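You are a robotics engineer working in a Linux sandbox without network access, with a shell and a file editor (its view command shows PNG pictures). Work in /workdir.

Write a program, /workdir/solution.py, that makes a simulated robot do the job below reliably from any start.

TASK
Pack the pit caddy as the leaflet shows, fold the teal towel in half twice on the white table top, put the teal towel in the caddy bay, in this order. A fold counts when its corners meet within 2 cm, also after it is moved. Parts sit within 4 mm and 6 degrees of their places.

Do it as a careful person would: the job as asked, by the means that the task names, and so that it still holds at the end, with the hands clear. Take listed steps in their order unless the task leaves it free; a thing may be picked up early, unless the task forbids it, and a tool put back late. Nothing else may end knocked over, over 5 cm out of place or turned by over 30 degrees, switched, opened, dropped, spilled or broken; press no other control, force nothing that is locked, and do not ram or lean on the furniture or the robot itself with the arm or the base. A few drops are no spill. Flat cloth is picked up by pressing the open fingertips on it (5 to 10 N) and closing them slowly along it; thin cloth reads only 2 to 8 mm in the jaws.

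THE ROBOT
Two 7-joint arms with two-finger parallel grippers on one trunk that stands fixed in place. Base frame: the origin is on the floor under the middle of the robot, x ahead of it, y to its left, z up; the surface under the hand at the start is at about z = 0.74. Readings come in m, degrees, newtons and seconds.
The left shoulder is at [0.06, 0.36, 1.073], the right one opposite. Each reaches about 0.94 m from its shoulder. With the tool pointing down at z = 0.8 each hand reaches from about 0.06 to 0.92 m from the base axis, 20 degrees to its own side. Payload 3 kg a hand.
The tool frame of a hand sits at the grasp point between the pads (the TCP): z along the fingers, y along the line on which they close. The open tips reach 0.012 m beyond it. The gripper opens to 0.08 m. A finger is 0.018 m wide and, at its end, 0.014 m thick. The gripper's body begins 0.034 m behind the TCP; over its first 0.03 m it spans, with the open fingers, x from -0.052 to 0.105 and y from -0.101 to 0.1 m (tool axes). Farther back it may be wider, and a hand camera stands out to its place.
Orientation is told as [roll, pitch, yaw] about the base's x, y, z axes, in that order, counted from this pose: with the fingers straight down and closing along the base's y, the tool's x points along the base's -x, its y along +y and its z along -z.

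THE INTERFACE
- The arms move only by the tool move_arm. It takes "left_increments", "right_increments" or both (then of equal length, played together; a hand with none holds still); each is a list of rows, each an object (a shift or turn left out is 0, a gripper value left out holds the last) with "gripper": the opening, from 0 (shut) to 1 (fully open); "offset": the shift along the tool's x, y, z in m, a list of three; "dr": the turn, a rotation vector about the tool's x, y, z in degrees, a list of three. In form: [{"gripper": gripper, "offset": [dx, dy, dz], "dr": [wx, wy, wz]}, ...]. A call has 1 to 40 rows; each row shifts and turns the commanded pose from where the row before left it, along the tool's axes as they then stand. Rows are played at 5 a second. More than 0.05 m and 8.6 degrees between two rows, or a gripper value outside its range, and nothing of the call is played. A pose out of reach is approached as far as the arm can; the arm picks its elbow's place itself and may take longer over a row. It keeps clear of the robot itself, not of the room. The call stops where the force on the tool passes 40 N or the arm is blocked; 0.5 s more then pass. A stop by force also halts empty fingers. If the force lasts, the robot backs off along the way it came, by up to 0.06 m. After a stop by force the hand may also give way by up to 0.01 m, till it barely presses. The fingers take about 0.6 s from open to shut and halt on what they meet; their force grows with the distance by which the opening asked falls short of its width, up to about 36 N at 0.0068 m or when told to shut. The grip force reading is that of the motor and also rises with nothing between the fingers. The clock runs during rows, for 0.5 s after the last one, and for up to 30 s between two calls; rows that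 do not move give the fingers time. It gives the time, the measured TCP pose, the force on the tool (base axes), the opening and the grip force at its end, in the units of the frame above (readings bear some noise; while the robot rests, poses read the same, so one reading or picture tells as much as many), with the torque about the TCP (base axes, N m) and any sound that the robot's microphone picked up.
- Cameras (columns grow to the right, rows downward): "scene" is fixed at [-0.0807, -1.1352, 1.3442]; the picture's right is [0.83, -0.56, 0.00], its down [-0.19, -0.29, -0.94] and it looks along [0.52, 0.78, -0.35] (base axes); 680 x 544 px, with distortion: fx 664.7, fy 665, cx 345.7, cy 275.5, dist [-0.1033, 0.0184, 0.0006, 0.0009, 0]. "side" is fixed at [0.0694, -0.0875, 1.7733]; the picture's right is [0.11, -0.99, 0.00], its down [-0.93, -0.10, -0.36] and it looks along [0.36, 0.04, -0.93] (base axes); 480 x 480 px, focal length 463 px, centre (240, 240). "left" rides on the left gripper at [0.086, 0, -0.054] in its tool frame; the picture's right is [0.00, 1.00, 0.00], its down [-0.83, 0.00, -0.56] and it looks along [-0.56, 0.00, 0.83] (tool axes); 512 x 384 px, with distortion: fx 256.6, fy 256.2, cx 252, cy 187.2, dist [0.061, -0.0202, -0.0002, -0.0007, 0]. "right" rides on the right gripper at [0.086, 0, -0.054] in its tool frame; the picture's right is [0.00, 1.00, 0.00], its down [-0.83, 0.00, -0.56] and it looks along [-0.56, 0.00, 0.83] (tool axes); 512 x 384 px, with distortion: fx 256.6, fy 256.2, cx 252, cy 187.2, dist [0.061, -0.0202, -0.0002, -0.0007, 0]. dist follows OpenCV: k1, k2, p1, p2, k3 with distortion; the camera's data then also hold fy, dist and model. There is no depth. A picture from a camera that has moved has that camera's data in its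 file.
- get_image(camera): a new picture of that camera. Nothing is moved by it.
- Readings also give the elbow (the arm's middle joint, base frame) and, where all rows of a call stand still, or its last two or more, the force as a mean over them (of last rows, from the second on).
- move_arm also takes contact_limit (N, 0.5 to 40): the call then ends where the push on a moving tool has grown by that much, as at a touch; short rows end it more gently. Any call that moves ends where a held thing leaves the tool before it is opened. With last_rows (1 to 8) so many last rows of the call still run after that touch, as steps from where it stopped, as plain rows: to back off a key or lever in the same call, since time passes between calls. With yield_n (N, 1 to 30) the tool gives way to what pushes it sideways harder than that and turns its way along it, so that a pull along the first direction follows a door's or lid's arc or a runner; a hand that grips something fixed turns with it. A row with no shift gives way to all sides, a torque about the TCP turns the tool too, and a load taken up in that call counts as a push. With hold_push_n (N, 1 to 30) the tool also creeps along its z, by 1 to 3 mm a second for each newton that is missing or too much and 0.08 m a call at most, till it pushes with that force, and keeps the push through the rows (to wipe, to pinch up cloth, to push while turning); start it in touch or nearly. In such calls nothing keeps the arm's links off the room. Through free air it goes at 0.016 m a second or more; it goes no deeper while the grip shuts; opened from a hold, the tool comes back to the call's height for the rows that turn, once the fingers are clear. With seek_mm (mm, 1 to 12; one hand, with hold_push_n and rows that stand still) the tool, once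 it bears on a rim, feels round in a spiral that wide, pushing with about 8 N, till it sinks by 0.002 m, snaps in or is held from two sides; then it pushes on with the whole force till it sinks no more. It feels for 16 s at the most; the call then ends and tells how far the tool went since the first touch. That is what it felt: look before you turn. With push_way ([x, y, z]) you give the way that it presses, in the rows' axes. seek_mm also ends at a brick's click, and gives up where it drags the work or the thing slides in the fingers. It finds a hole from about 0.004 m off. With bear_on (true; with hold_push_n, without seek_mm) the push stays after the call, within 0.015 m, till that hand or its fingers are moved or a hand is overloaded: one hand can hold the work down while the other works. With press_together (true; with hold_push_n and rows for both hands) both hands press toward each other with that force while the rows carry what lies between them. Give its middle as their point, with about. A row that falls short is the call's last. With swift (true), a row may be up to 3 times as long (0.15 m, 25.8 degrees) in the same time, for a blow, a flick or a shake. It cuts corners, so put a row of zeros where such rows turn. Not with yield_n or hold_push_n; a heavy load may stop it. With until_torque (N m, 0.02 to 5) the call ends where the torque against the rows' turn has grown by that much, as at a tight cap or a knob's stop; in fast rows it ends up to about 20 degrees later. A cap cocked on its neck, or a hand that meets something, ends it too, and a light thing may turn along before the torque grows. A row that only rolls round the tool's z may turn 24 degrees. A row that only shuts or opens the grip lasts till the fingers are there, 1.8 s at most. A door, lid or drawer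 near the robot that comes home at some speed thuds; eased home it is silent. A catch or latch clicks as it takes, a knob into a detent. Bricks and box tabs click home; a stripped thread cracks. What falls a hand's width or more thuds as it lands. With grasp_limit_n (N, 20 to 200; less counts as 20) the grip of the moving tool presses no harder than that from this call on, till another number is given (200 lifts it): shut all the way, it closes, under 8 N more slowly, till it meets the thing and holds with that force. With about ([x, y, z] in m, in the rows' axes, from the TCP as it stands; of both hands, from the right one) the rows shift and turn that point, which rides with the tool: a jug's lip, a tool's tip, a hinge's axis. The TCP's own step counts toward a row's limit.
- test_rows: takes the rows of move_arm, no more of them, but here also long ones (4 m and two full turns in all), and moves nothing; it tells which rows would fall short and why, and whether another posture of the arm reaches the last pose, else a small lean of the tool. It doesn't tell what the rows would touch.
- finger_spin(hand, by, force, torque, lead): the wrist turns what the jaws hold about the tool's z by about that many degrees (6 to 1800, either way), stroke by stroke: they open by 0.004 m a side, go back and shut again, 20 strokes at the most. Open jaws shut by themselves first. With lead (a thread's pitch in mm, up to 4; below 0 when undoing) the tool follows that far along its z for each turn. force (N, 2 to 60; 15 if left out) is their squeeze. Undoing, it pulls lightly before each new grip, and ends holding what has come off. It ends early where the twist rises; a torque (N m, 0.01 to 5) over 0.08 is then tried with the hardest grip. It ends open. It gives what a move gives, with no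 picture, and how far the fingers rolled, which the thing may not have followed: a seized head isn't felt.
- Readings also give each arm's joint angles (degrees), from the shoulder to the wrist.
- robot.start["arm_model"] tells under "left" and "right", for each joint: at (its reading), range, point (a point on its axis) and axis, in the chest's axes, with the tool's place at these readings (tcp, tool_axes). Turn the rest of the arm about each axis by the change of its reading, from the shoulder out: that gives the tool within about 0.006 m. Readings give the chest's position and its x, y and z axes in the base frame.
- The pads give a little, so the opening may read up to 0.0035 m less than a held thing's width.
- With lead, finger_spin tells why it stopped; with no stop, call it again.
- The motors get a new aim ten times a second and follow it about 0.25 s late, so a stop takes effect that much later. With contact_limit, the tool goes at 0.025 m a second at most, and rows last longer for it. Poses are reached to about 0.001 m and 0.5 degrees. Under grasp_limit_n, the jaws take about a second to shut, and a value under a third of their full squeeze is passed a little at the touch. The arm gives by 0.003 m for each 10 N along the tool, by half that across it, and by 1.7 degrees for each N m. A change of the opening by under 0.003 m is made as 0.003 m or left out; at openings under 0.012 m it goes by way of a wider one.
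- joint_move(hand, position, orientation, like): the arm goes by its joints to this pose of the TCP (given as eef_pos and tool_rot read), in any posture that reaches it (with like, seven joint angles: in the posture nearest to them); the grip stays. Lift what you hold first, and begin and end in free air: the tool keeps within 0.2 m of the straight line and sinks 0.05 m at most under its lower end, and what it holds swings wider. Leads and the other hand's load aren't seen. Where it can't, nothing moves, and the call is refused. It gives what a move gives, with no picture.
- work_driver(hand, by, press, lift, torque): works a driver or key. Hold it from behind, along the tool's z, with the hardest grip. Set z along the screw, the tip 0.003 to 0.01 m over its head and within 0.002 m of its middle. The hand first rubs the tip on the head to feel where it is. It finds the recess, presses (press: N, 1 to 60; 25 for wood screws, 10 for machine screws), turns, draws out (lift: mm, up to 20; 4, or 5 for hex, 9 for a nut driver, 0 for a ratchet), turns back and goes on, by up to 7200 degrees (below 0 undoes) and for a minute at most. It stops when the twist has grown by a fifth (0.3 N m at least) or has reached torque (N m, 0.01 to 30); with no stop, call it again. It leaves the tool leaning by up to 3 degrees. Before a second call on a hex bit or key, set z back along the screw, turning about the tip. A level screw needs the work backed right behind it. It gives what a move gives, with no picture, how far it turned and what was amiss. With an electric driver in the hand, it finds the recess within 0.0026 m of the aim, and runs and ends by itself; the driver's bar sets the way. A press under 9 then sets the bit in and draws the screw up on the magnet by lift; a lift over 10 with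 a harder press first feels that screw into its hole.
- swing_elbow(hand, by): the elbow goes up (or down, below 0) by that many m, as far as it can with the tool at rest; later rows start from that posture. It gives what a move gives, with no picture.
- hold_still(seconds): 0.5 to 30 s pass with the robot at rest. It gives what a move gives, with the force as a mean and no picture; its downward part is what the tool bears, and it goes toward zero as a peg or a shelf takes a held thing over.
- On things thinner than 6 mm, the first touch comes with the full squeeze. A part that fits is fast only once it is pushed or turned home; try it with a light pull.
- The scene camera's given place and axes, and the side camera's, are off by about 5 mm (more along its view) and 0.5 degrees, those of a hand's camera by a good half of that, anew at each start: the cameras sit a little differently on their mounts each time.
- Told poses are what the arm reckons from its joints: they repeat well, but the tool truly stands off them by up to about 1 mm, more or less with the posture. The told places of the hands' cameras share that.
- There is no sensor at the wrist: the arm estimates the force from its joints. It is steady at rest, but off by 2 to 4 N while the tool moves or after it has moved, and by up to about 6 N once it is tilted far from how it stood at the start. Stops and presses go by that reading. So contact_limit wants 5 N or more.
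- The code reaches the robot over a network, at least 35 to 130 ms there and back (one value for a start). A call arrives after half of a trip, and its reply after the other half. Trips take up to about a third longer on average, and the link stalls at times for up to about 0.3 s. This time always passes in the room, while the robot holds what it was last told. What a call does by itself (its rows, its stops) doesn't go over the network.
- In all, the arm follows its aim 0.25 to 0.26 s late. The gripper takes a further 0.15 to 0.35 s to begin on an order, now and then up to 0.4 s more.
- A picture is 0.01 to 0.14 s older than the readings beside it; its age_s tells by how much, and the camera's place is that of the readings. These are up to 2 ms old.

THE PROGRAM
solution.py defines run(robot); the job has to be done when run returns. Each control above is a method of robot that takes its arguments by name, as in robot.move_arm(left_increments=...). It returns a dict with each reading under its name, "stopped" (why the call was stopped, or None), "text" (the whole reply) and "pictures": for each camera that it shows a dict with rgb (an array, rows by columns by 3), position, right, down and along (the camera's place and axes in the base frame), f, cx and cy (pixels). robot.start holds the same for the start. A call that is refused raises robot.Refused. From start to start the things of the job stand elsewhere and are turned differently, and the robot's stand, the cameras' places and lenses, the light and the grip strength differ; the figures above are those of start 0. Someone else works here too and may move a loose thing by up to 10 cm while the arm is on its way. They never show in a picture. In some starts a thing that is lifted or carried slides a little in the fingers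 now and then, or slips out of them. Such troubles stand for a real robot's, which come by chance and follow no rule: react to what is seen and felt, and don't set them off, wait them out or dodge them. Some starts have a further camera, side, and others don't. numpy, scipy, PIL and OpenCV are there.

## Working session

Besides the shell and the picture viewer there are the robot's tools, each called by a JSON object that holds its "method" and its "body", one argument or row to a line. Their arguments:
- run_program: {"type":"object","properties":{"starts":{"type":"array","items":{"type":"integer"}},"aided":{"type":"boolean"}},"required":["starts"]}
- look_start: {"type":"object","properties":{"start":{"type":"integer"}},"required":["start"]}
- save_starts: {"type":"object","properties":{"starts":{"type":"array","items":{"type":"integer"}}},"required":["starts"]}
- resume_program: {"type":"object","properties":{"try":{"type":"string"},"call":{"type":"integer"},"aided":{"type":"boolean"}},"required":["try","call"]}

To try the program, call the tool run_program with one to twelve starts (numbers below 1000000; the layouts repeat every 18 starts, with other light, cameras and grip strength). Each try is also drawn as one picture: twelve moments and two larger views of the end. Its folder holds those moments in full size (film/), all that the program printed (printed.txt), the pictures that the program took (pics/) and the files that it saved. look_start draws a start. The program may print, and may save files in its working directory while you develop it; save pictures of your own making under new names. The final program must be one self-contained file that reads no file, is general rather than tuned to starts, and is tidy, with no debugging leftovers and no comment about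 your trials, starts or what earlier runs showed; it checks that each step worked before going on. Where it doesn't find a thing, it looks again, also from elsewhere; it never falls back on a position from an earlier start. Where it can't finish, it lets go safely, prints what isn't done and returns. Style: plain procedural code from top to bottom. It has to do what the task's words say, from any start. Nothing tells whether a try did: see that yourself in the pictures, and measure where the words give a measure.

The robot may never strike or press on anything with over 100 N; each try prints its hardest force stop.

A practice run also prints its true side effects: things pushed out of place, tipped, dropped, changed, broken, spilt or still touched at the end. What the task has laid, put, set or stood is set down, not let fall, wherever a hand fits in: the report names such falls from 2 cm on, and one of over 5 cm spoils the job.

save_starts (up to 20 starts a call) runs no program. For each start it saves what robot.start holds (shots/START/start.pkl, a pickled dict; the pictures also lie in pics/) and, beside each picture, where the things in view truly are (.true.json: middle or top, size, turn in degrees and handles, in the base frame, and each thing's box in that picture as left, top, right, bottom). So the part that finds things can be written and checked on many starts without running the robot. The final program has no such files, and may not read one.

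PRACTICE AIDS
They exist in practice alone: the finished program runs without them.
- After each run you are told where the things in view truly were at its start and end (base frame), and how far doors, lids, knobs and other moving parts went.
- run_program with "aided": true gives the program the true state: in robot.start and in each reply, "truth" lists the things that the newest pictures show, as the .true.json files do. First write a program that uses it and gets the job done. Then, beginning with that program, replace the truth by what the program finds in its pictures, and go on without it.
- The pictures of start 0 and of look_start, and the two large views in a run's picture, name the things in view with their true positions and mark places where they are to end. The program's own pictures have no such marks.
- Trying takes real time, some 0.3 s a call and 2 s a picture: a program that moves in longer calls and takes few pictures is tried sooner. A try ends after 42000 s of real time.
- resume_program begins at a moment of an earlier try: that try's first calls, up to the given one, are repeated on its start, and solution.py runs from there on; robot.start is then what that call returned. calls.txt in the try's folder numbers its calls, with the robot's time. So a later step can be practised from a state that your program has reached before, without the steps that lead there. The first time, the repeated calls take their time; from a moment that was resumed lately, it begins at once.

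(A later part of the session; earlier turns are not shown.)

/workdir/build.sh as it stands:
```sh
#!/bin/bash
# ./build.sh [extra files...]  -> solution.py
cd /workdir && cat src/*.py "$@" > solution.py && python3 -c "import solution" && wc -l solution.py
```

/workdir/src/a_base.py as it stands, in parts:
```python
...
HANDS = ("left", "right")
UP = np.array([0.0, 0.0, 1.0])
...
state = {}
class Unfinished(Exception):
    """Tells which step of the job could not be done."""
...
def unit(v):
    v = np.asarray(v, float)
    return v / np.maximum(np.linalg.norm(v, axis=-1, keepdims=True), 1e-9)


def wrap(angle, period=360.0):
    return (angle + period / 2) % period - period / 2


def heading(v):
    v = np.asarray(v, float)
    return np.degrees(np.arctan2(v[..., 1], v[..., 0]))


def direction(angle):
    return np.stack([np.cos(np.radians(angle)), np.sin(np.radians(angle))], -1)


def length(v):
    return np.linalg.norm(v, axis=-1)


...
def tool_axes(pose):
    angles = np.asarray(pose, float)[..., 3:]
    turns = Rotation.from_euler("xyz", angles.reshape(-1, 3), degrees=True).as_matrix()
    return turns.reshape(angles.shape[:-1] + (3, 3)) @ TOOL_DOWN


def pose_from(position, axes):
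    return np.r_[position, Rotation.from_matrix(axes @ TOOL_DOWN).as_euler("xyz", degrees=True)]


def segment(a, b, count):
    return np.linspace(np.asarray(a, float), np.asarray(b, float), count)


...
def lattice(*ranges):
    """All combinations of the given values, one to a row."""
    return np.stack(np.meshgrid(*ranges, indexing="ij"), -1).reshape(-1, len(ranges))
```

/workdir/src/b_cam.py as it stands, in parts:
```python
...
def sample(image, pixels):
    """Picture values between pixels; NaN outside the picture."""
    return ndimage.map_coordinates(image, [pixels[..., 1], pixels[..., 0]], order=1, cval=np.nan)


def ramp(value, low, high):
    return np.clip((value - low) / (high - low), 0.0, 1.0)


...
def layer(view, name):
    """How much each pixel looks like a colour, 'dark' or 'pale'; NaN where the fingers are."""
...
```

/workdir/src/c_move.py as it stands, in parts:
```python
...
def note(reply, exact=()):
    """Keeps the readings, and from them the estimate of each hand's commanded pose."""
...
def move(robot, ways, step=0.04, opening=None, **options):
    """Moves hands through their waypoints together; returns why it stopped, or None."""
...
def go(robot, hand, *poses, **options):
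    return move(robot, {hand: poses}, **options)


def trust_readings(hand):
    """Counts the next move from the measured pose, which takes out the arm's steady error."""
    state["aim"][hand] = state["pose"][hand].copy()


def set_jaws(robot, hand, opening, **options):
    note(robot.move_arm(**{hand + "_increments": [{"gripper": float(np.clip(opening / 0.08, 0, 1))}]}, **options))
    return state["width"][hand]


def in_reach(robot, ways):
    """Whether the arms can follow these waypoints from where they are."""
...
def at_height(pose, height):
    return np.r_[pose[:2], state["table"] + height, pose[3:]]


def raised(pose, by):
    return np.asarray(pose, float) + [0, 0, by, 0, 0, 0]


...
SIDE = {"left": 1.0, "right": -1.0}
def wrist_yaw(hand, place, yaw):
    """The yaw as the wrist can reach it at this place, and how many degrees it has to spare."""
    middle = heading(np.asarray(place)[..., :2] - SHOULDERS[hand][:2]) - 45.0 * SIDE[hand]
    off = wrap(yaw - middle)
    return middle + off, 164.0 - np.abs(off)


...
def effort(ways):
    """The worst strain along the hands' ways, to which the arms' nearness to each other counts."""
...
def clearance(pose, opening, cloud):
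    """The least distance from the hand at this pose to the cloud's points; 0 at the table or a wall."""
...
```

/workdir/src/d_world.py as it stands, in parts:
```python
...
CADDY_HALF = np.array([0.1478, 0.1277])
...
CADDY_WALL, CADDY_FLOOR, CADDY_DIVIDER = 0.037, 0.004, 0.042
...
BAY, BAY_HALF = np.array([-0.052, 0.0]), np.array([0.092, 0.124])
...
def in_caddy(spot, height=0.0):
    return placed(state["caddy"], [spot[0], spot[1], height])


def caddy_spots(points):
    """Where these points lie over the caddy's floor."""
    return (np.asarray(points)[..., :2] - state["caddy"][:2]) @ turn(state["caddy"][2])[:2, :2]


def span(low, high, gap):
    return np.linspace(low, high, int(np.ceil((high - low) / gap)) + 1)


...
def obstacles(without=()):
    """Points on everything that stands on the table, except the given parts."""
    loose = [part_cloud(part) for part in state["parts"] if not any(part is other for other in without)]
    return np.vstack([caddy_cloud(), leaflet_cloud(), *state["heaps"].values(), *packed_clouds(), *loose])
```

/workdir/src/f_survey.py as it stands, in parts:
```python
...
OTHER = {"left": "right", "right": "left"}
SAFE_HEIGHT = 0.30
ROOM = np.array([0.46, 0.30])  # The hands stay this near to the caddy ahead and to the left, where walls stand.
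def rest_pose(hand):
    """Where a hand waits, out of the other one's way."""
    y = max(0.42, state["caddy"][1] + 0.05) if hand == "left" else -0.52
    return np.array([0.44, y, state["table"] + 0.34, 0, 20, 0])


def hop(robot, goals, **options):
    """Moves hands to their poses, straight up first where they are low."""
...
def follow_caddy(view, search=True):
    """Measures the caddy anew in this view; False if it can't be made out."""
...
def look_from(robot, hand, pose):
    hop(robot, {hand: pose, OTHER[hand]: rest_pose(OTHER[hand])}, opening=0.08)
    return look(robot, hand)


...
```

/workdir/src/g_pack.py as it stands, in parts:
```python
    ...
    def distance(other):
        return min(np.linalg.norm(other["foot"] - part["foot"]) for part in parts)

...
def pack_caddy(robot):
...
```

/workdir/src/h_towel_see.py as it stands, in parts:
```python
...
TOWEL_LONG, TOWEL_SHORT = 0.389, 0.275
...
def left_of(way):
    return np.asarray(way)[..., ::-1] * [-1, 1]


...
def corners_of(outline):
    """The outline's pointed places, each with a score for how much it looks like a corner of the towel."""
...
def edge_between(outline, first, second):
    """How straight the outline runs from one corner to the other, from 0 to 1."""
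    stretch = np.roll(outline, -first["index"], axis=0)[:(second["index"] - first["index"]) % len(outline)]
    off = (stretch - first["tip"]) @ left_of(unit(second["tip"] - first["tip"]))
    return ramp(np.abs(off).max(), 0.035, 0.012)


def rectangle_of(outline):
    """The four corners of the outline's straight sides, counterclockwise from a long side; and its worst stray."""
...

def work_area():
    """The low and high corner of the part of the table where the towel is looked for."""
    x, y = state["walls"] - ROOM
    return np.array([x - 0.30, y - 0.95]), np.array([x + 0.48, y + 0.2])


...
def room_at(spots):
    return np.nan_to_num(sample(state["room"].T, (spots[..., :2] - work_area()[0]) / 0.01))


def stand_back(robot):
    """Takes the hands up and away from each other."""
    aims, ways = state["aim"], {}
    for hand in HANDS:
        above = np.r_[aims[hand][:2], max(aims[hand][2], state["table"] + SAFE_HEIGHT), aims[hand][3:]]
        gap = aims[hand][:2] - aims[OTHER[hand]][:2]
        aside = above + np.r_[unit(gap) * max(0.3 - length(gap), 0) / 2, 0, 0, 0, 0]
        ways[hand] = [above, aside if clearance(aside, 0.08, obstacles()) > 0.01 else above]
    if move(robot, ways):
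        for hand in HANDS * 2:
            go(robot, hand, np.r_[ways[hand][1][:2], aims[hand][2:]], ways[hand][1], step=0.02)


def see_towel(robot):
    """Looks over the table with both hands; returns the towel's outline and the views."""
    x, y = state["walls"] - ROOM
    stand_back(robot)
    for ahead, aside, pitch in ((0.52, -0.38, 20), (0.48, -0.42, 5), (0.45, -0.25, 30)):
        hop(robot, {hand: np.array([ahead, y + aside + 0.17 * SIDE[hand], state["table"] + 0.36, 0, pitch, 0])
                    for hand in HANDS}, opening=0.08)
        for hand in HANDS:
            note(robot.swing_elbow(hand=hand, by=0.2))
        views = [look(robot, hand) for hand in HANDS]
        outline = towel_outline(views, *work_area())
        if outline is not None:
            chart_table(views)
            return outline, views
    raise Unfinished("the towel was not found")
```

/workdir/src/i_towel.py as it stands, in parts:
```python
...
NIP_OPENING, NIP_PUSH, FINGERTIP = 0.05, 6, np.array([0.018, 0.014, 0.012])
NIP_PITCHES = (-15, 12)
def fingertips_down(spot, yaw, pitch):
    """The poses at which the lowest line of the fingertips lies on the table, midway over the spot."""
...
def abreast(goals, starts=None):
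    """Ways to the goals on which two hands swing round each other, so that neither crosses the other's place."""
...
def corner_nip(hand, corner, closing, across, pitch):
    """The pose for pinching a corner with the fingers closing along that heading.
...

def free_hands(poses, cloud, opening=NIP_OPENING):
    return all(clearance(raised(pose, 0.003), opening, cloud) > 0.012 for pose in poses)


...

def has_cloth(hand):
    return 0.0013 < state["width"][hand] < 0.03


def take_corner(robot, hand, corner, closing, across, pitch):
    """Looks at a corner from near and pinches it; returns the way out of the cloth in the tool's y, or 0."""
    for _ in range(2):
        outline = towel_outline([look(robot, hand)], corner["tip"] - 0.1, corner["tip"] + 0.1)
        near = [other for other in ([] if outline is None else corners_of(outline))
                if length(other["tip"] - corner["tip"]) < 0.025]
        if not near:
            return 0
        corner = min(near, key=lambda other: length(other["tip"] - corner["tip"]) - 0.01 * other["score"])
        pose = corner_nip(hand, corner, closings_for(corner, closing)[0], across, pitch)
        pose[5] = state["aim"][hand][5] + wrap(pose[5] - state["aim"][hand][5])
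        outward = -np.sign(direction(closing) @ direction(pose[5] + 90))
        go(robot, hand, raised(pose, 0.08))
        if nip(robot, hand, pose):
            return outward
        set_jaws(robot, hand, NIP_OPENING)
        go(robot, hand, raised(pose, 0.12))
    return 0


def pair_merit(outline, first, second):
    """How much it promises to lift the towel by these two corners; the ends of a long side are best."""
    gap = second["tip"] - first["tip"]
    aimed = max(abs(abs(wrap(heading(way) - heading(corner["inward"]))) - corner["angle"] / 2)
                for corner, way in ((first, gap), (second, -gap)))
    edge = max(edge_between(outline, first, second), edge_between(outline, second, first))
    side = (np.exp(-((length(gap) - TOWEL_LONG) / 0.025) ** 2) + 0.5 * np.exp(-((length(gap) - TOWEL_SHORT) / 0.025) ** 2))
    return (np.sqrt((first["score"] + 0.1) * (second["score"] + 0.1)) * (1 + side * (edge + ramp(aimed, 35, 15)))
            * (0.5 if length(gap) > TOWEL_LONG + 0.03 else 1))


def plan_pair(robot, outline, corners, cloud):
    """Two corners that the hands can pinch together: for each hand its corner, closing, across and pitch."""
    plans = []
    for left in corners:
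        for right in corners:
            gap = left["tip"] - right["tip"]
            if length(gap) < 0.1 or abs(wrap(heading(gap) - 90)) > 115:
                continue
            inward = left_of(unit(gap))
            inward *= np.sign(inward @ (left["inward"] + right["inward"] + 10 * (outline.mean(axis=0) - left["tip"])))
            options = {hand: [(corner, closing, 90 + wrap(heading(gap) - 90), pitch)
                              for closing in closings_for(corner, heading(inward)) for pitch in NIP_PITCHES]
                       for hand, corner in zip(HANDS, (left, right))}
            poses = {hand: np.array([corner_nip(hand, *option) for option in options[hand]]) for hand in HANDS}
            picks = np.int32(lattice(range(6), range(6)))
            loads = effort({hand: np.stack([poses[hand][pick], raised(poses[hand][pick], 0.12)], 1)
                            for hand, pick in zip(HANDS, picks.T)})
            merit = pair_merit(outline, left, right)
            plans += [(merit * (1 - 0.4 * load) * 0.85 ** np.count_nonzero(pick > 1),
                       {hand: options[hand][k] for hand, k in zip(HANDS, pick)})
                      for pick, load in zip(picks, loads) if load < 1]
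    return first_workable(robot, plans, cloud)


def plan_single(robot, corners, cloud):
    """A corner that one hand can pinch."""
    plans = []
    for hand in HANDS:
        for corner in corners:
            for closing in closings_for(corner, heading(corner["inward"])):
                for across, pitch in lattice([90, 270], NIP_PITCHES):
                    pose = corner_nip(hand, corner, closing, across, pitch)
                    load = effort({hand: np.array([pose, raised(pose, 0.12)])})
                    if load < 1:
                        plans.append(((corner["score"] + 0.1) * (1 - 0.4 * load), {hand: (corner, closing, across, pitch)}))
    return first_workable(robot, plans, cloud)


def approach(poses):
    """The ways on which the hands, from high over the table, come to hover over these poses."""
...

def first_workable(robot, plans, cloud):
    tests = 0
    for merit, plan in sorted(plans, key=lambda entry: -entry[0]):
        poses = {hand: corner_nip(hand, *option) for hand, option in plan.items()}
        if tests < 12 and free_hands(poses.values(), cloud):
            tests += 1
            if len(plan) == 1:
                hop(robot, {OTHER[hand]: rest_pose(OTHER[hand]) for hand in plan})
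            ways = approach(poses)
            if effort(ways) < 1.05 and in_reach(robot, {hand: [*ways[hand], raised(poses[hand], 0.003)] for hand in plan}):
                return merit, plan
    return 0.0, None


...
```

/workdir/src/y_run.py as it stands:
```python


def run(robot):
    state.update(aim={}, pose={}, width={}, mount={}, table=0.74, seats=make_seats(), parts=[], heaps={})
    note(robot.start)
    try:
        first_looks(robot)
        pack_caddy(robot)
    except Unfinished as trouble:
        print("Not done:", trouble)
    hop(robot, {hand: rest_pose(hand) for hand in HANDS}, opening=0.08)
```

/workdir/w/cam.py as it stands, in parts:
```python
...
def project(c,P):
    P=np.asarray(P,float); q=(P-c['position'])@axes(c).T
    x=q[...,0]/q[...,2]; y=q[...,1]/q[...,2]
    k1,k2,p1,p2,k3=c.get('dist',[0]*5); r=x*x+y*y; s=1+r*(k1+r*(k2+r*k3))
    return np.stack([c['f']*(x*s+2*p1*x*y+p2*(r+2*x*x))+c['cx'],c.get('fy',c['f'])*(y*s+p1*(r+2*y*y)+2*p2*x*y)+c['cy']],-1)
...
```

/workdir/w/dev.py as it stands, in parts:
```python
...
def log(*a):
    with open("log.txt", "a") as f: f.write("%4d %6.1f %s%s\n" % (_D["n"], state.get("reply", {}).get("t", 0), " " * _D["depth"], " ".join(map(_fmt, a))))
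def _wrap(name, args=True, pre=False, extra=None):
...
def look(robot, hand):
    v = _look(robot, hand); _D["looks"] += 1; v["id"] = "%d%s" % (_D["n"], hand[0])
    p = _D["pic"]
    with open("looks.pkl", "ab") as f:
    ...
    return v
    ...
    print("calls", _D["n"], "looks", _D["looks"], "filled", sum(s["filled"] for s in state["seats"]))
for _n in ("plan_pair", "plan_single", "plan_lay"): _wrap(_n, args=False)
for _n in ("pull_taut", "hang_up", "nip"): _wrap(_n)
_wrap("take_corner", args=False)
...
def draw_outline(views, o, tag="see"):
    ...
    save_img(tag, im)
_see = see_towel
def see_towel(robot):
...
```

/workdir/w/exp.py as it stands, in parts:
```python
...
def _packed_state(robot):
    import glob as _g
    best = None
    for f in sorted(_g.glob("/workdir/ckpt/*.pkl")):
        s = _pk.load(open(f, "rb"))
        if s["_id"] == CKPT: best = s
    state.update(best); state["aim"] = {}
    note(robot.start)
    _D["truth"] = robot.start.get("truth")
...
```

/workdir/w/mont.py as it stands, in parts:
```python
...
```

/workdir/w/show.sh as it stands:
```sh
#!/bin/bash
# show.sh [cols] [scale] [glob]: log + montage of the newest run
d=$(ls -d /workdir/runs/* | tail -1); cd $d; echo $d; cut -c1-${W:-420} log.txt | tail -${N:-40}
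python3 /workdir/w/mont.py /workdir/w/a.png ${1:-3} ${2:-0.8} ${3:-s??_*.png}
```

```bash
cd /workdir && N=60 W=200 w/show.sh 4 0.7 | grep -v "TRUE\|set_jaws\|move None"
```

```text
/workdir/runs/048_start0
   5 1137.1 RECT [0.2044 0.1377 0.2019 0.1404] 0.002957 try -7 0.03 0.008
  10 1144.1 pushed short L1..L4 [20.  1. -1.  7.] x [ 5. -4.  3.  4.] [ 7. 13. 21.  7. 20. 10.] 0
  17 1155.3 shut short L1..L4 [20.  1. -1.  7.] x [ 6. -3.  3.  5.] [ 7. 13. 21.  6. 20. 10.] 0.0045
  23 1163.1 end short L1..L4 [14. -1.  1.  8.] x [ 6. -2.  3.  4.] [ 7.  7. 17.  5. 14. 11.] 0.0349
  25 1166.1 RECT [0.2037 0.1382 0.2015 0.1402] 0.002948 try -7 0.03 0.008
  30 1173.1 pushed short L1..L4 [21.  4. -4.  3.] x [ 4. -3.  4.  6.] [ 6. 18. 18. 10. 24.  9.] 0
  37 1183.6 shut short L1..L4 [21.  4. -4.  4.] x [ 4. -3.  3.  5.] [ 7. 17. 18.  9. 24.  8.] 0.007
  43 1190.6 end short L1..L4 [14.  1. -1.  7.] x [ 3. -3.  3.  4.] [ 7.  8. 14.  6. 14.  9.] 0.0352
  45 1193.7 RECT [0.2047 0.139  0.2021 0.14  ] 0.002861 try -9 0.024 0.008
  50 1200.7 pushed short L1..L4 [18.  4. -4.  3.] x [ 2. -4.  4.  5.] [ 6. 16. 16. 11. 22.  9.] 0
  57 1212.2 shut short L1..L4 [16.  2. -2.  5.] x [ 3. -3.  4.  5.] [ 6. 12. 16.  8. 18.  9.] 0.0045
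  63 1220.2 end short L1..L4 [13. -1.  1.  7.] x [ 2. -3.  2.  3.] [ 6.  7. 14.  5. 12.  9.] 0.0349
  65 1223.3 RECT [0.2043 0.1398 0.2037 0.1396] 0.002917 try -4 0.03 0.008
  70 1230.4 pushed short L1..L4 [18.  4. -4.  1.] x [ 1. -4.  5.  6.] [ 5. 18. 15. 12. 22. 10.] 0
  77 1242.5 shut short L1..L4 [16.  4. -4.  2.] x [ 1. -4.  4.  5.] [ 5. 16. 14. 11. 20.  9.] 0.0058
  83 1249.7 end short L1..L4 [12. -1.  1.  6.] x [ 1. -3.  4.  4.] [ 5.  8. 14.  7. 13.  9.] 0.0352
  85 1252.7 RECT [0.2045 0.1403 0.2042 0.1396] 0.002973 try -7 0.036 0.008
  90 1259.5 pushed short L1..L4 [ 25.  11. -12.  -8.] x [-2. -6.  6.  6.] [ 4. 34. 15. 26. 38. 23.] 0
  97 1270.8 shut short L1..L4 [ 25.  11. -12.  -8.] x [-2. -6.  6.  6.] [ 4. 34. 15. 26. 38. 23.] 0.0045
 100 1273.3 STOP stopped in row 7 (left hand): the force on the tool passed its limit at 52 N (the readings are from after the stop); the commanded pose is now the measured one [] [l, [0.4415 0.0654 0
 103 1278.0 end short L1..L4 [ 25.  12. -12.  -7.] x [-4. -7.  6.  6.] [ 5. 34. 13. 27. 38. 23.] 0.0352
```

View /workdir/w/a.png

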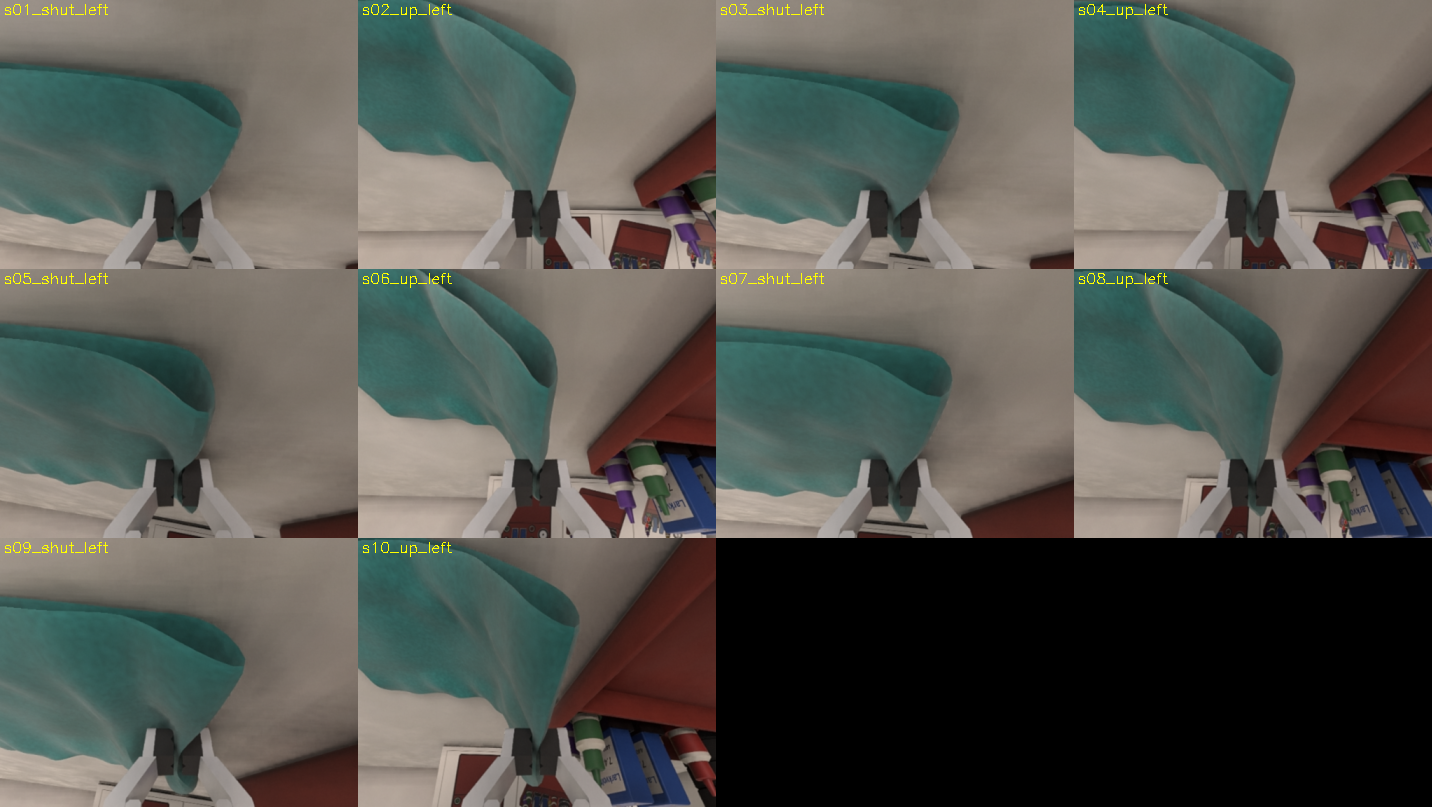

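```bash
cd /workdir
cp -r src w/src_bak_048
python3 - <<'EOF'
import re
p='/workdir/src/h_towel_see.py'; s=open(p).read()
a=s.index('def work_area')
s=s[:a]+'''def clean_edge(outline, way):
    """The two corners of a long side of the towel that lies flat to beyond the middle, counterclockwise; or None.

    A hem that was held may be tucked under, so only the side that trailed along this way counts,
    unless the towel shows its full width.
    """
    corners = [corner for corner in corners_of(outline) if corner["score"] > 0.25]
    for first, second in ((a, b) for a in corners for b in corners):
        side = second["tip"] - first["tip"]
        if abs(length(side) - TOWEL_LONG) > 0.016 or edge_between(outline, first, second) < 1:
            continue
        along, depth = (outline - first["tip"]) @ unit(side), (outline - first["tip"]) @ left_of(unit(side))
        flanks = along[(depth > 0.02) & (depth < TOWEL_SHORT / 2 + 0.025)]
        straight = len(flanks) and np.minimum(np.abs(flanks), np.abs(flanks - length(side))).max() < 0.018
        trailed = way is not None and left_of(unit(side)) @ way > 0.7
        if straight and (0.19 if trailed else TOWEL_SHORT - 0.008) < depth.max() < TOWEL_SHORT + 0.02:
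            return first["tip"], second["tip"]
    return None


def loop_of(outline, way, along, across):
    """The middle and the outward way of the folded side that led along this way; None unless the fold is neat.

    Neat is a rectangle of about this size along that side and across it. If the corners of the
    layers don't meet, one layer stands out and the rectangle is too large.
    """
    corners, stray = rectangle_of(outline)
    sides = np.roll(corners, -1, axis=0) - corners
    lead = (-left_of(unit(sides)) @ way).argmax()
    excess = length(np.roll(sides, -lead, axis=0)) - [along, across] * 2
    if stray > 0.011 or excess.max() > 0.010 or excess.min() < -0.016:
        return None
    outward = unit(-left_of(sides[lead] - sides[lead - 2]))
    return corners.mean(axis=0) + outward * ((corners[lead] + sides[lead] / 2 - corners.mean(axis=0)) @ outward), outward


def edge_near(view, spot, outward):
    """The towel's edge where it is expected at this spot, as seen from near; None if it isn't there."""
    steps = np.arange(-0.025, 0.0251, 0.0005)
    spots = spot + steps[:, None, None] * outward + span(-0.015, 0.015, 0.003)[:, None] * left_of(outward)
    points = np.dstack([spots, np.full(spots.shape[:2], state["table"] + 0.003)])
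    teal = np.nan_to_num(np.fmax.reduce(sample(layer(view, "teal"), project(view, points))[..., None], axis=2)) > 0.45
    if teal[:20].mean() < 0.7 or teal[-20:].mean() > 0.3:
        return None
    return spot + outward * np.median(steps[-1 - teal[::-1].argmax(axis=0)])


'''+s[a:]
s=s.replace('''teal = np.nan_to_num(np.fmax.reduce(sample(layer(view, "teal"), project(view, points))[..., None], axis=2)) > 0.45''','''teal = np.nan_to_num(sample(layer(view, "teal"), project(view, points))) > 0.45''')
a=s.index('def stand_back'); b=s.index('def see_towel')
s=s[:a]+'''def stand_back(robot):
    """Takes the hands up and away from each other, and raises the elbows."""
    aims = state["aim"]
    apart = min(aims["left"][1] - aims["right"][1] - 0.34, 0)
    ways = {hand: [np.r_[aims[hand][0], aims[hand][1] + share * apart * (hand == "right"),
                         max(aims[hand][2], state["table"] + height), aims[hand][3:]]
                   for share, height in ((0.3, 0.16), (1, SAFE_HEIGHT))] for hand in HANDS}
    if move(robot, ways):
        for hand in HANDS[::-1] * 2:
            go(robot, hand, ways[hand][1], step=0.02)
    for hand in HANDS:
        note(robot.swing_elbow(hand=hand, by=0.2))


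'''+s[b:]
s=s.replace('''    """Looks over the table with both hands; returns the towel's outline and the views."""''','''    """Looks over the table with both hands and returns the towel's outline."""''').replace("return outline, views","return outline")
s=s.replace('''        for hand in HANDS:
            note(robot.swing_elbow(hand=hand, by=0.2))
        views = [look''','''        views = [look''')
open(p,'w').write(s)

p='/workdir/src/i_towel.py'; s=open(p).read()
a=s.index('def free_hands'); b=s.index('def has_cloth')
s=s[:a]+'''def free_hands(poses, cloud, opening=NIP_OPENING, margin=0.012):
    return all(clearance(raised(pose, 0.003), opening, cloud) > margin for pose in poses)


def nip(robot, hand, pose, slide=0.0):
    """Presses the open fingertips on the cloth, pinches it up and takes them off the table.

    With a slide of 1 the finger on the tool's -y side stays put and the other one goes the whole way.
    """
    go(robot, hand, raised(pose, 0.03), step=0.03)
    trust_readings(hand)
    if go(robot, hand, raised(pose, 0.005), contact_limit=8) == "out of reach":
        return False
    for _ in range(4):
        count = int(np.ceil(state["width"][hand] / 0.005 - 0.1))
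        openings = np.linspace(state["width"][hand], 0, count + 1)[1:]
        rows = [{"gripper": float(opening / 0.08), "offset": [0, -slide * state["width"][hand] / count / 2, 0]}
                for opening in openings]
        reply = robot.move_arm(**{hand + "_increments": [{}] * 3 + rows + [{}]}, hold_push_n=NIP_PUSH - slide,
                               push_way=(-UP @ tool_axes(pose)).tolist(), grasp_limit_n=200)
        note(reply, exact=[hand])
        if not reply["stopped"]:
            break
    go(robot, hand, raised(state["aim"][hand], 0.006), opening=0)
    return has_cloth(hand)


'''+s[b:]
s=s.replace('''def has_cloth(hand):
    return 0.0013 < state["width"][hand] < 0.03
''','''def has_cloth(hand, layers=2):
    """Whether at least so many layers of cloth lie between the fingers."""
    return {2: 0.0013, 4: 0.0035}[layers] < state["width"][hand] < 0.03


def leave_cloth(robot, hands, opening=0.06):
    if hands:
        note(robot.move_arm(**{hand + "_increments": [{"gripper": opening / 0.08}] for hand in hands}))
        move(robot, {hand: [raised(state["aim"][hand], 0.06)] for hand in hands}, step=0.02)
''')
s=s.replace('''        set_jaws(robot, hand, NIP_OPENING)
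        go(robot, hand, raised(pose, 0.12))
    return 0''','''        set_jaws(robot, hand, NIP_OPENING)
        go(robot, hand, raised(pose, 0.12))
    return 0''')
a=s.index('def pair_merit'); b=s.index('def plan_pair')
s=s[:a]+'''def pair_merit(outline, first, second):
    """How much it promises to lift the towel by these two corners.

    The ends of a long side are best, above all of the side that trailed when the towel was last laid.
    """
    gap = second["tip"] - first["tip"]
    aimed = max(abs(abs(wrap(heading(way) - heading(corner["inward"]))) - corner["angle"] / 2)
                for corner, way in ((first, gap), (second, -gap)))
    edge = max(edge_between(outline, first, second), edge_between(outline, second, first))
    side = 1.5 * ramp(length(gap), TOWEL_SHORT + 0.015, TOWEL_LONG - 0.05) + 0.3 * (abs(length(gap) - TOWEL_SHORT) < 0.02)
    merit = np.sqrt((first["score"] + 0.1) * (second["score"] + 0.1)) * (1 + side * (edge + ramp(aimed, 35, 15)))
    if state["way"] is not None and unit(first["inward"] + second["inward"]) @ state["way"] > 0.7:
        merit *= 1.5 if length(gap) > TOWEL_SHORT + 0.03 else 0.6
    return merit * (0.3 if length(gap) > TOWEL_LONG + 0.025 else 1)


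'''+s[b:]
s=s.replace('''            merit = pair_merit(outline, left, right)
            plans += [(merit * (1 - 0.4 * load) * 0.85 ** np.count_nonzero(pick > 1),
                       {hand: options[hand][k] for hand, k in zip(HANDS, pick)})
                      for pick, load in zip(picks, loads) if load < 1]
''','''            square = np.prod([np.array([0.7 + 0.3 * direction(2 * (option[1] - heading(inward)))[0]
                                        for option in options[hand]])[pick] for hand, pick in zip(HANDS, picks.T)], 0)
            merits = pair_merit(outline, left, right) * (1 - 0.4 * loads) * np.sqrt(square)
            plans += [(merit, {hand: options[hand][k] for hand, k in zip(HANDS, pick)})
                      for merit, pick, load in zip(merits, picks, loads) if load < 1]
''')
a=s.index('def first_workable')
s=s[:a]+'''def can_approach(robot, poses):
    ways = approach(poses)
    return effort(ways) < 1.05 and in_reach(robot, {hand: [*ways[hand], raised(poses[hand], 0.003)] for hand in poses})


def first_workable(robot, plans, cloud):
    tests = 0
    for merit, plan in sorted(plans, key=lambda entry: -entry[0]):
        poses = {hand: corner_nip(hand, *option) for hand, option in plan.items()}
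        if tests < 12 and free_hands(poses.values(), cloud):
            tests += 1
            if len(plan) == 1:
                hop(robot, {OTHER[hand]: rest_pose(OTHER[hand]) for hand in plan})
            if can_approach(robot, poses):
                return merit, plan
    return 0.0, None


# Hanging cloth is laid along a course: how far the hands have travelled, and how high the fingertips are.
# A frame tells where: the place at which the hands' middle ends, the heading square to the line between
# the hands, and the lead, which is 1 if they travel along that heading and -1 if against it.

def travel(frames):
    return direction(frames[..., 2]) * frames[..., 3:]


def free_frames(headings, leads, course, width):
    """The frames in which cloth of this width lands on the bare table, with a cost for lack of room."""
    x, y = state["walls"] - ROOM
    frames = lattice(span(x - 0.14, x + 0.31, 0.025), span(y - 0.66, y - 0.16, 0.025), headings, leads)
    rim = lattice(np.linspace(-course[-1, 0], 0.04, 5), np.linspace(-width / 2, width / 2, 5))
    ahead = travel(frames)[:, None]
    room = room_at(frames[:, None, :2] + ahead * rim[:, :1] + left_of(ahead) * rim[:, 1:]).min(axis=1)
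    return frames[room > 0.01], 4 * np.maximum(0.08 - room[room > 0.01], 0)


def lay_ways(frames, pitches, spacing, course):
    ahead, ways = travel(frames)[:, None], {}
    for hand, pitch in pitches.items():
        spots = (frames[:, None, :2] + ahead * (course[:, :1] - course[-1, 0])
                 + left_of(direction(frames[:, 2:3])) * SIDE[hand] * spacing / 2)
        yaw = wrist_yaw(hand, frames, frames[:, 2] - 90 * SIDE[hand])[0]
        ways[hand] = fingertips_down(spots, yaw[:, None], pitch) + course[:, 1:] * np.eye(6)[2]
        ways[hand][..., :2] = spots
    return ways


def rate_lays(frames, costs, pitches, spacing, course):
    """The frames that the arms can manage, each with its cost and the hands' ways."""
    if not len(frames):
        return []
    ways = lay_ways(frames, pitches, spacing, course)
    loads = effort(ways)
    return [(costs[k] + max(loads[k], 0.3) - 0.002 * sum(pitches.values()), frames[k],
             {hand: ways[hand][k] for hand in ways}) for k in np.flatnonzero(loads < 1.1)]


def lay_down(robot, lays, hands):
    """Lays the hanging cloth in the best of the rated ways that is free and in reach; False if there is none."""
    cloud, tried = obstacles(), []
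    for _, frame, ways in sorted(lays, key=lambda lay: lay[0])[:1500]:
        if len(tried) > 14 or any(length((frame - other) * [1, 1, 0.003, 1]) < 0.04 for other in tried):
            continue
        if all(free_hands(way[:0:-1], cloud) for way in ways.values()):
            tried.append(frame)
            lead_in = abreast({hand: way[0] for hand, way in ways.items()})
            if effort(lead_in) < 1.15 and in_reach(robot, {hand: [*lead_in[hand], *ways[hand][1:]] for hand in hands}):
                state["way"] = travel(frame)
                return not (move(robot, lead_in, step=0.02)
                            or move(robot, {hand: way[1:] for hand, way in ways.items()}, step=0.014))
    return False


def give_up(robot):
    """Lowers whatever cloth the hands hold to the table and leaves it there."""
    hands = [hand for hand in HANDS if has_cloth(hand)]
    for height in np.arange(0.03, SAFE_HEIGHT, 0.03) if hands else ():
        lowered = {hand: [at_height(state["aim"][hand], height)] for hand in hands}
        if all(free_hands(way, obstacles()) for way in lowered.values()):
            move(robot, lowered, step=0.02)
            break
    leave_cloth(robot, hands)
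    state.update(folds=0, way=None)


def lift(robot, hands, height):
    """Lifts the cloth gently; False if a hand has lost it."""
    move(robot, {hand: [at_height(state["aim"][hand], height)] for hand in hands}, step=0.018)
    return all(has_cloth(hand) for hand in hands)


def pull_taut(robot, widest):
    """Moves the hands apart till the cloth between them is straight; returns their distance."""
    def apart(by, **options):
        way = np.r_[unit((state["aim"]["left"] - state["aim"]["right"])[:2]), 0, 0, 0, 0]
        move(robot, {hand: [state["aim"][hand] + way * SIDE[hand] * by / 2] for hand in HANDS}, **options)

    def spacing():
        return length((state["pose"]["left"] - state["pose"]["right"])[:2])

    apart(widest - spacing(), step=0.005, contact_limit=5)
    apart(-0.008)
    return spacing()


def hang_out(robot):
    """Holds the towel up between both hands over the middle of the free table; returns the hands' distance."""
    half = max(length((state["aim"]["left"] - state["aim"]["right"])[:2]), 0.17) / 2
    y = state["walls"][1] - ROOM[1] - 0.4
    move(robot, abreast({hand: np.array([0.5, y + SIDE[hand] * half, state["table"] + 0.4, 0, -15, -90 * SIDE[hand]])
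                         for hand in HANDS}), step=0.03)
    return pull_taut(robot, 0.46)


def spread_once(robot, outline):
    """Lifts the towel by two corners, or else by one, and lays it out again."""
    cloud, corners = obstacles(), corners_of(outline)
    merit, plan = plan_pair(robot, outline, corners, cloud)
    if plan is None or merit < 0.5 * max(corner["score"] for corner in corners) - 0.15:
        plan = plan_single(robot, corners, cloud)[1] or plan
    if plan is None:
        raise Unfinished("the towel lies out of reach")
    if move(robot, approach({hand: corner_nip(hand, *option) for hand, option in plan.items()}), opening=NIP_OPENING):
        return
    hands = list(plan)
    leads = [take_corner(robot, hand, *plan[hand]) * SIDE[hand] for hand in hands]
    if not all(leads):
        return leave_cloth(robot, hands)
    state["folds"] = 0
    if not lift(robot, hands, 0.2 if len(hands) == 2 else 0.46):
        return give_up(robot)
    spacing = hang_out(robot) if len(hands) == 2 else 0.0
    long_side = spacing > TOWEL_SHORT + 0.005
    hang = 0.42 if not spacing else (TOWEL_SHORT if long_side else TOWEL_LONG) - 0.054
    for share in (1.0, 0.85, 0.6) if all(has_cloth(hand) for hand in hands) else ():
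        course = np.array([[0, hang + 0.015], [0, hang - 0.004], [0.3 * hang * share, 0.83 * hang],
                           [(hang + 0.04) * share, 0.035]])
        headings = np.arange(-90, 91, 15) if spacing else np.arange(-180, 180, 15)
        frames, costs = free_frames(headings, [np.sign(sum(leads)) or leads[0]], course, max(spacing + 0.05, 0.14))
        costs += 0.002 * np.abs(wrap(frames[:, 2] - (0 if long_side else 90), 180))
        lays = [lay for pitches in lattice(*[NIP_PITCHES] * len(hands))
                for lay in rate_lays(frames, costs, dict(zip(hands, pitches)), spacing, course)]
        if lay_down(robot, lays, hands):
            return leave_cloth(robot, hands)
    give_up(robot)
'''
open(p,'w').write(s)

open('/workdir/src/j_fold.py','w').write('''

# ---------------------------------------------------------------- folding the towel
# Each fold is made by lifting the towel along its fold line, so that the halves hang side by side,
# and sweeping it down on the table with the fold leading.

STRIP, PACKET = (TOWEL_LONG + 0.003, TOWEL_SHORT / 2), (TOWEL_SHORT / 2 + 0.002, TOWEL_LONG / 2 + 0.007)
SWEEP_SLIP = 0.004  # The half that lands on top gains this much in the sweep.
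RIDGE_LIFT, RIDGE_REACH, RIDGE_TIPS, RIDGE_SLOPE = 0.085, 0.112, 0.05, 17
GATE = np.array([BAY[0], -CADDY_HALF[1] - 0.065])
SCOOP_OPENING, SCOOP_ROLL = 0.03, 7


def sweep_course(hang, end):
    return np.array([[0, hang + 0.025], [0.8 * hang, 0.72 * hang], [1.45 * hang, end + 0.01], [1.45 * hang + 0.02, end]])


def ridge_ways(first, loop, outward):
    """The poses for the second fold: one hand pinches the loop and lifts it, the other takes the ridge that rises."""
    second, out = OTHER[first], np.concatenate([outward, np.zeros(outward.shape[:-1] + (4,))], -1)
    pinch = fingertips_down(loop - 0.005 * outward, wrist_yaw(first, loop, heading(-outward))[0], -15)
    take = raised(fingertips_down(loop - (0.005 + RIDGE_REACH) * outward,
                                  wrist_yaw(second, loop, heading(outward))[0], -33), RIDGE_TIPS)
    lifted = pinch + [0, 0, RIDGE_LIFT, 0, -5, 0]
    return {first: np.stack([pinch, lifted, lifted], -2),
            second: np.stack([raised(take, 0.06) - 0.07 * out, raised(take, 0.04) - 0.04 * out, take], -2)}


def ridge_effort(first, loop, outward):
    crossed = np.maximum(-SIDE[first] * outward[..., 1] - 0.35, 0)
    return effort(ridge_ways(first, loop, outward)) + 10 * crossed


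def strip_lays(leads, pitches, spacing):
    """The ways of laying the first fold, rated also by how well the second one can follow."""
    course = sweep_course(TOWEL_SHORT / 2 - 0.02, 0.012)
    frames, costs = free_frames(np.arange(-60, 61, 10), leads, course, TOWEL_LONG + 0.02)
    if len(frames):
        later = np.min([ridge_effort(hand, frames[:, :2] + 0.015 * travel(frames), travel(frames)) for hand in HANDS], 0)
        costs += 2 * np.maximum(later, 0.6) + 2 * (later > 1)
    return rate_lays(frames, costs, pitches, spacing, course)


def fold_along(robot, first, second):
    """Folds the spread towel along its length, given the corners of its flat side; False if the arms can't."""
    inward, cloud = left_of(unit(second - first)), obstacles()
    ends = dict(zip(HANDS, sorted((first, second), key=lambda end: -end[1])))
    across = unit(ends["left"] - ends["right"])
    onward = np.sign(-left_of(across) @ inward)

    def pose_at(hand, edge, pitch):
        spot = edge - SIDE[hand] * across * 0.012
        return fingertips_down(spot, wrist_yaw(hand, spot, heading(across) - 90 - 90 * SIDE[hand])[0], pitch)

    def poses_for(pitches, depth):
        return {hand: pose_at(hand, ends[hand] + depth * inward, pitches[hand]) for hand in HANDS}

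    options = [dict(zip(HANDS, pitches)) for pitches in lattice(NIP_PITCHES, NIP_PITCHES)]
    for pitches in sorted(options, key=lambda pitches: max(effort(approach(poses_for(pitches, STRIP[1]))), 0.6)):
        lays = strip_lays([-1, 1], pitches, TOWEL_LONG - 0.04)
        poses = poses_for(pitches, STRIP[1])
        if lays and free_hands(poses.values(), cloud) and can_approach(robot, poses):
            break
    else:
        return False
    lead = min(lays, key=lambda lay: lay[0] + 0.4 * (lay[1][3] != onward))[1][3]
    depth = TOWEL_SHORT / 2 - SWEEP_SLIP * lead * onward
    if move(robot, approach(poses_for(pitches, depth)), opening=NIP_OPENING):
        return True
    edges = {hand: edge_near(look(robot, hand), ends[hand] + depth * inward, SIDE[hand] * across) for hand in HANDS}
    if any(edge is None for edge in edges.values()):
        return True
    for hand in HANDS:
        for _ in range(3):
            if nip(robot, hand, pose_at(hand, edges[hand], pitches[hand])):
                break
            leave_cloth(robot, [hand], NIP_OPENING)
        else:
            leave_cloth(robot, HANDS)
            return True
    if lift(robot, HANDS, 0.185):
        spacing = pull_taut(robot, TOWEL_LONG)
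        if all(map(has_cloth, HANDS)) and lay_down(robot, strip_lays([lead], pitches, spacing), HANDS):
            leave_cloth(robot, HANDS)
            state["folds"] = 1
            return True
    give_up(robot)
    return True


def packet_lays(pitches, spacing):
    """The ways of laying the second fold so that it points at the end of the caddy's bay."""
    course = sweep_course(TOWEL_LONG / 2 - 0.022, 0.014)
    before, aside, askew, lead = lattice(span(0.07, 0.19, 0.02), span(-0.04, 0.1, 0.02), np.arange(-30, 31, 10), [-1, 1]).T
    way = direction(state["caddy"][2] + 90 + askew)
    ends = in_caddy(GATE)[:2] - way * before[:, None] - left_of(way) * aside[:, None]
    frames = np.c_[ends, heading(way * lead[:, None]), lead]
    rim = lattice(np.linspace(-course[-1, 0], 0, 4), [-0.08, 0.08])
    room = room_at(ends[:, None] + way[:, None] * rim[:, :1] + left_of(way)[:, None] * rim[:, 1:]).min(axis=1)
    swing = np.abs(frames[:, 2] + 90 - heading(state["aim"]["left"] - state["aim"]["right"]) % 360)
    costs = 0.006 * np.abs(askew) + 0.5 * np.abs(aside) / before + 0.001 * np.abs(wrap(swing))
    fit = (room > 0.01) & (np.abs(frames[:, 2]) < 115) & (np.abs(aside) < 0.6 * before)
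    return rate_lays(frames[fit], costs[fit], pitches, spacing, course)


def take_ridge(robot, first, loop, outward):
    """Gets hold of the strip's fold line with both hands and brings it level; False if a hand misses."""
    second = OTHER[first]
    for further in (0.0, 0.002, -0.002):
        ways = ridge_ways(first, loop + further * outward, outward)
        if nip(robot, first, ways[first][0]) and has_cloth(first, 4):
            break
        leave_cloth(robot, [first], NIP_OPENING)
    else:
        return False
    if go(robot, first, ways[first][1], step=0.01):
        return False
    for lower in (0.0, 0.012):
        if go(robot, second, *raised(ways[second][1:], -lower), step=0.025, opening=0.08):
            return False
        note(robot.move_arm(**{second + "_increments": [{"gripper": part} for part in (0.7, 0.45, 0.2, 0.0)]}))
        if has_cloth(second, 4):
            pivot, pose = state["aim"][first], state["aim"][second]
            tilt = Rotation.from_rotvec(np.r_[left_of(outward), 0] * RIDGE_SLOPE, degrees=True).as_matrix()
            level = pose_from(pivot[:3] + tilt @ (pose[:3] - pivot[:3]), tilt @ tool_axes(pose))
            level[5] = pose[5]
            return not move(robot, {first: [raised(pivot, 0.135)], second: [raised(level, 0.135)]}, step=0.015)
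        set_jaws(robot, second, 0.08)
    return False


def fold_across(robot, loop, outward):
    """Folds the strip in half, given the middle of its folded side; False if the arms can't."""
    cloud = obstacles()
    for first in sorted(HANDS, key=lambda hand: ridge_effort(hand, loop, outward)):
        ways = ridge_ways(first, loop, outward)
        lead_in = approach({hand: raised(way[0], 0 if hand == first else -0.1) for hand, way in ways.items()})
        if (ridge_effort(first, loop, outward) < 1.15 and effort(lead_in) < 1.15
                and all(free_hands(way, cloud, 0.08) for way in ways.values())
                and in_reach(robot, {hand: [*lead_in[hand], *raised(ways[hand], 0.003)] for hand in HANDS})):
            break
    else:
        return False
    if move(robot, lead_in, opening=NIP_OPENING):
        return True
    loop = edge_near(look(robot, first), loop, outward)
    if loop is None:
        return True
    if take_ridge(robot, first, loop, outward) and all(has_cloth(hand, 4) for hand in HANDS):
        aims = state["aim"]
        lays = packet_lays({hand: aims[hand][4] for hand in HANDS}, length((aims["left"] - aims["right"])[:2]))
        if lay_down(robot, lays, HANDS):
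            leave_cloth(robot, HANDS)
            state["folds"] = 2
            return True
    give_up(robot)
    return True


def fold_towel(robot):
    """Spreads the towel till it lies flat and folds it twice, starting anew whenever a fold isn't neat."""
    while state["rounds"] < 30:
        state["rounds"] += 1
        outline = see_towel(robot)
        strip = loop_of(outline, state["way"], *STRIP) if state["folds"] == 1 else None
        edge = clean_edge(outline, None if state["folds"] else state["way"])
        if not (strip and fold_across(robot, *strip)) and not (edge and fold_along(robot, *edge)):
            spread_once(robot, outline)
        if state["folds"] == 2:
            return
    raise Unfinished("the towel could not be folded neatly")


# ---------------------------------------------------------------- putting the towel away

def see_packet(robot, spot):
    """Looks straight down at the folded towel and the caddy; returns the towel's outline, or None."""
    stand_back(robot)
    for ahead in (0.055, 0.11):
        place = np.r_[max(spot[0] + ahead, 0.42), (2 * spot[1] + state["caddy"][1]) / 3, state["table"] + SAFE_HEIGHT]
        view = look_from(robot, "left", np.r_[place, 0, 25, 0])
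        outline = towel_outline([view], *work_area(), height=0.004)
        if outline is not None and follow_caddy(view):
            break
    return outline


def draw_packet(robot, loop, outward, course):
    """Scoops up the packet's fold and draws it along a course of places in the caddy's frame and heights.

    Most of the packet stays on what it lies on, which keeps the layers together.
    """
    roll = np.radians(SCOOP_ROLL)
    spots = np.array([in_caddy(spot)[:2] for spot in course[:, :2]])
    yaws = segment(wrap(heading(outward) - 90), state["caddy"][2], len(course) + 1)[1:]

    def way_for(loop, pitch):
        scoop = fingertips_down(loop + outward * (0.0095 - SCOOP_OPENING / 2), wrap(heading(outward) - 90), pitch)
        scoop += [0, 0, roll * (SCOOP_OPENING / 2 + FINGERTIP[2]), -SCOOP_ROLL, 0, 0]
        scoop[2] += CADDY_FLOOR * (np.abs(caddy_spots(loop)) < CADDY_HALF).all()
        return np.vstack([scoop, fingertips_down(spots, yaws, pitch) + course[:, 2:] * np.eye(6)[2]])

    cloud = obstacles()
    for pitch in sorted((-15, 12, 20), key=lambda pitch: max(effort({"left": way_for(loop, pitch)}), 0.5)):
        way = way_for(loop, pitch)
        if free_hands(way, cloud, SCOOP_OPENING, 0.002) and in_reach(robot, {"left": [raised(way[0], 0.12), *way]}):
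            break
    else:
        return False
    if hop(robot, {"left": raised(way[0], 0.12)}, opening=SCOOP_OPENING):
        return False
    loop = edge_near(look(robot, "left"), loop, outward)
    if loop is None:
        return False
    way = way_for(loop, pitch)
    done = nip(robot, "left", way[0], slide=1.0) and has_cloth("left", 4)
    if done:
        done = not go(robot, "left", raised(state["aim"]["left"], 0.01), *way[1:], step=0.012) and has_cloth("left")
        state["way"] = direction(state["aim"]["left"][5] + 90)
    leave_cloth(robot, ["left"], 0.026)
    return done


def stow_towel(robot):
    """Draws the packet up to the bay's end, looks at it again and draws it in; False if it isn't neat."""
    spot, lined_up = state["aim"]["left"][:2] / 2 + state["aim"]["right"][:2] / 2 - 0.08 * state["way"], False
    for _ in range(7):
        outline = see_packet(robot, spot)
        packet = None if outline is None else loop_of(outline, state["way"], *PACKET)
        if packet is None:
            return False
        if (np.abs(caddy_spots(outline) - BAY) < BAY_HALF + 0.002).all():
            return True
        spot, grip = outline.mean(axis=0), caddy_spots(packet[0] - 0.02 * packet[1])
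        if lined_up:
            over = np.array([[-0.165, 0.07], [-0.14, 0.085], [-0.10, 0.085], [-0.04, 0.055], [0.02, 0.035], [0.086, 0.018]])
            course = np.c_[np.full(len(over), BAY[0]), over][over[:, 0] > min(grip[1] + 0.015, 0.08)]
        else:
            goal = np.r_[GATE[0], max(GATE[1] - 0.02, grip[1] + 0.02)]
            course = np.c_[segment(grip, goal, 4)[1:], [0.06, 0.04, 0.014]]
        if draw_packet(robot, *packet, course):
            spot, lined_up = state["aim"]["left"][:2] - 0.08 * state["way"], True
    raise Unfinished("the folded towel could not be put into the bay")


def pack_towel(robot):
    fold_towel(robot)
    while not stow_towel(robot):
        state["folds"] = 0
        fold_towel(robot)
''')
p='/workdir/src/y_run.py'; s=open(p).read()
s=s.replace("parts=[], heaps={})","parts=[], heaps={},\n                 folds=0, way=None, rounds=0)").replace("        pack_caddy(robot)\n","        pack_caddy(robot)\n        pack_towel(robot)\n")
open(p,'w').write(s)

p='/workdir/w/dev.py'; s=open(p).read()
s=s.replace('''for _n in ("plan_pair", "plan_single", "plan_lay"): _wrap(_n, args=False)
for _n in ("pull_taut", "hang_up", "nip"): _wrap(_n)''','''for _n in ("plan_pair", "plan_single", "clean_edge"): _wrap(_n, args=False)
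_wrap("lay_down", args=False, extra=lambda: (state["way"], state["aim"]["left"].round(2), state["aim"]["right"].round(2)))
_wrap("nip", extra=lambda: (state["width"],))
for _n in ("pull_taut", "edge_near"): _wrap(_n)
for _n in ("fold_along", "fold_across", "take_ridge", "draw_packet", "give_up"): _wrap(_n, pre=True)
_wrap("spread_once", args=False, pre=True)
_lo = loop_of
def loop_of(o, *a):
    r = _lo(o, *a); c, st = rectangle_of(o); log("RECT", (length(np.roll(c, -1, 0) - c) * 1000).round(), round(st * 1000, 1), "->", r); return r
_lc = leave_cloth
def leave_cloth(robot, hands, *a):
    _lc(robot, hands, *a)''')
a=s.index("_see = see_towel")
s=s[:a]+'''_to = towel_outline
def towel_outline(views, *a, **k):
    o = _to(views, *a, **k)
    if o is not None and _sys._getframe(1).f_code.co_name in ("see_towel", "see_packet"): draw_outline(views, o)
    return o
'''
s=s.replace('''_lc = leave_cloth
def leave_cloth(robot, hands, *a):
    _lc(robot, hands, *a)''','')
open(p,'w').write(s)
p='/workdir/w/exp.py'; s=open(p).read()
s=s.replace('state.update(best); state["aim"] = {}','state.update(best); state.update(aim={}, folds=0, way=None, rounds=0)')
open(p,'w').write(s)
EOF
cat > w/e1.py <<'EOF'
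CKPT = 0
def experiment(robot):
    state.update(way=np.array([1.0, 0.0]), rounds=26)
    pack_towel(robot)
EOF
./build.sh w/dev.py w/exp.py w/e1.py
```

```text
2285 solution.py
```

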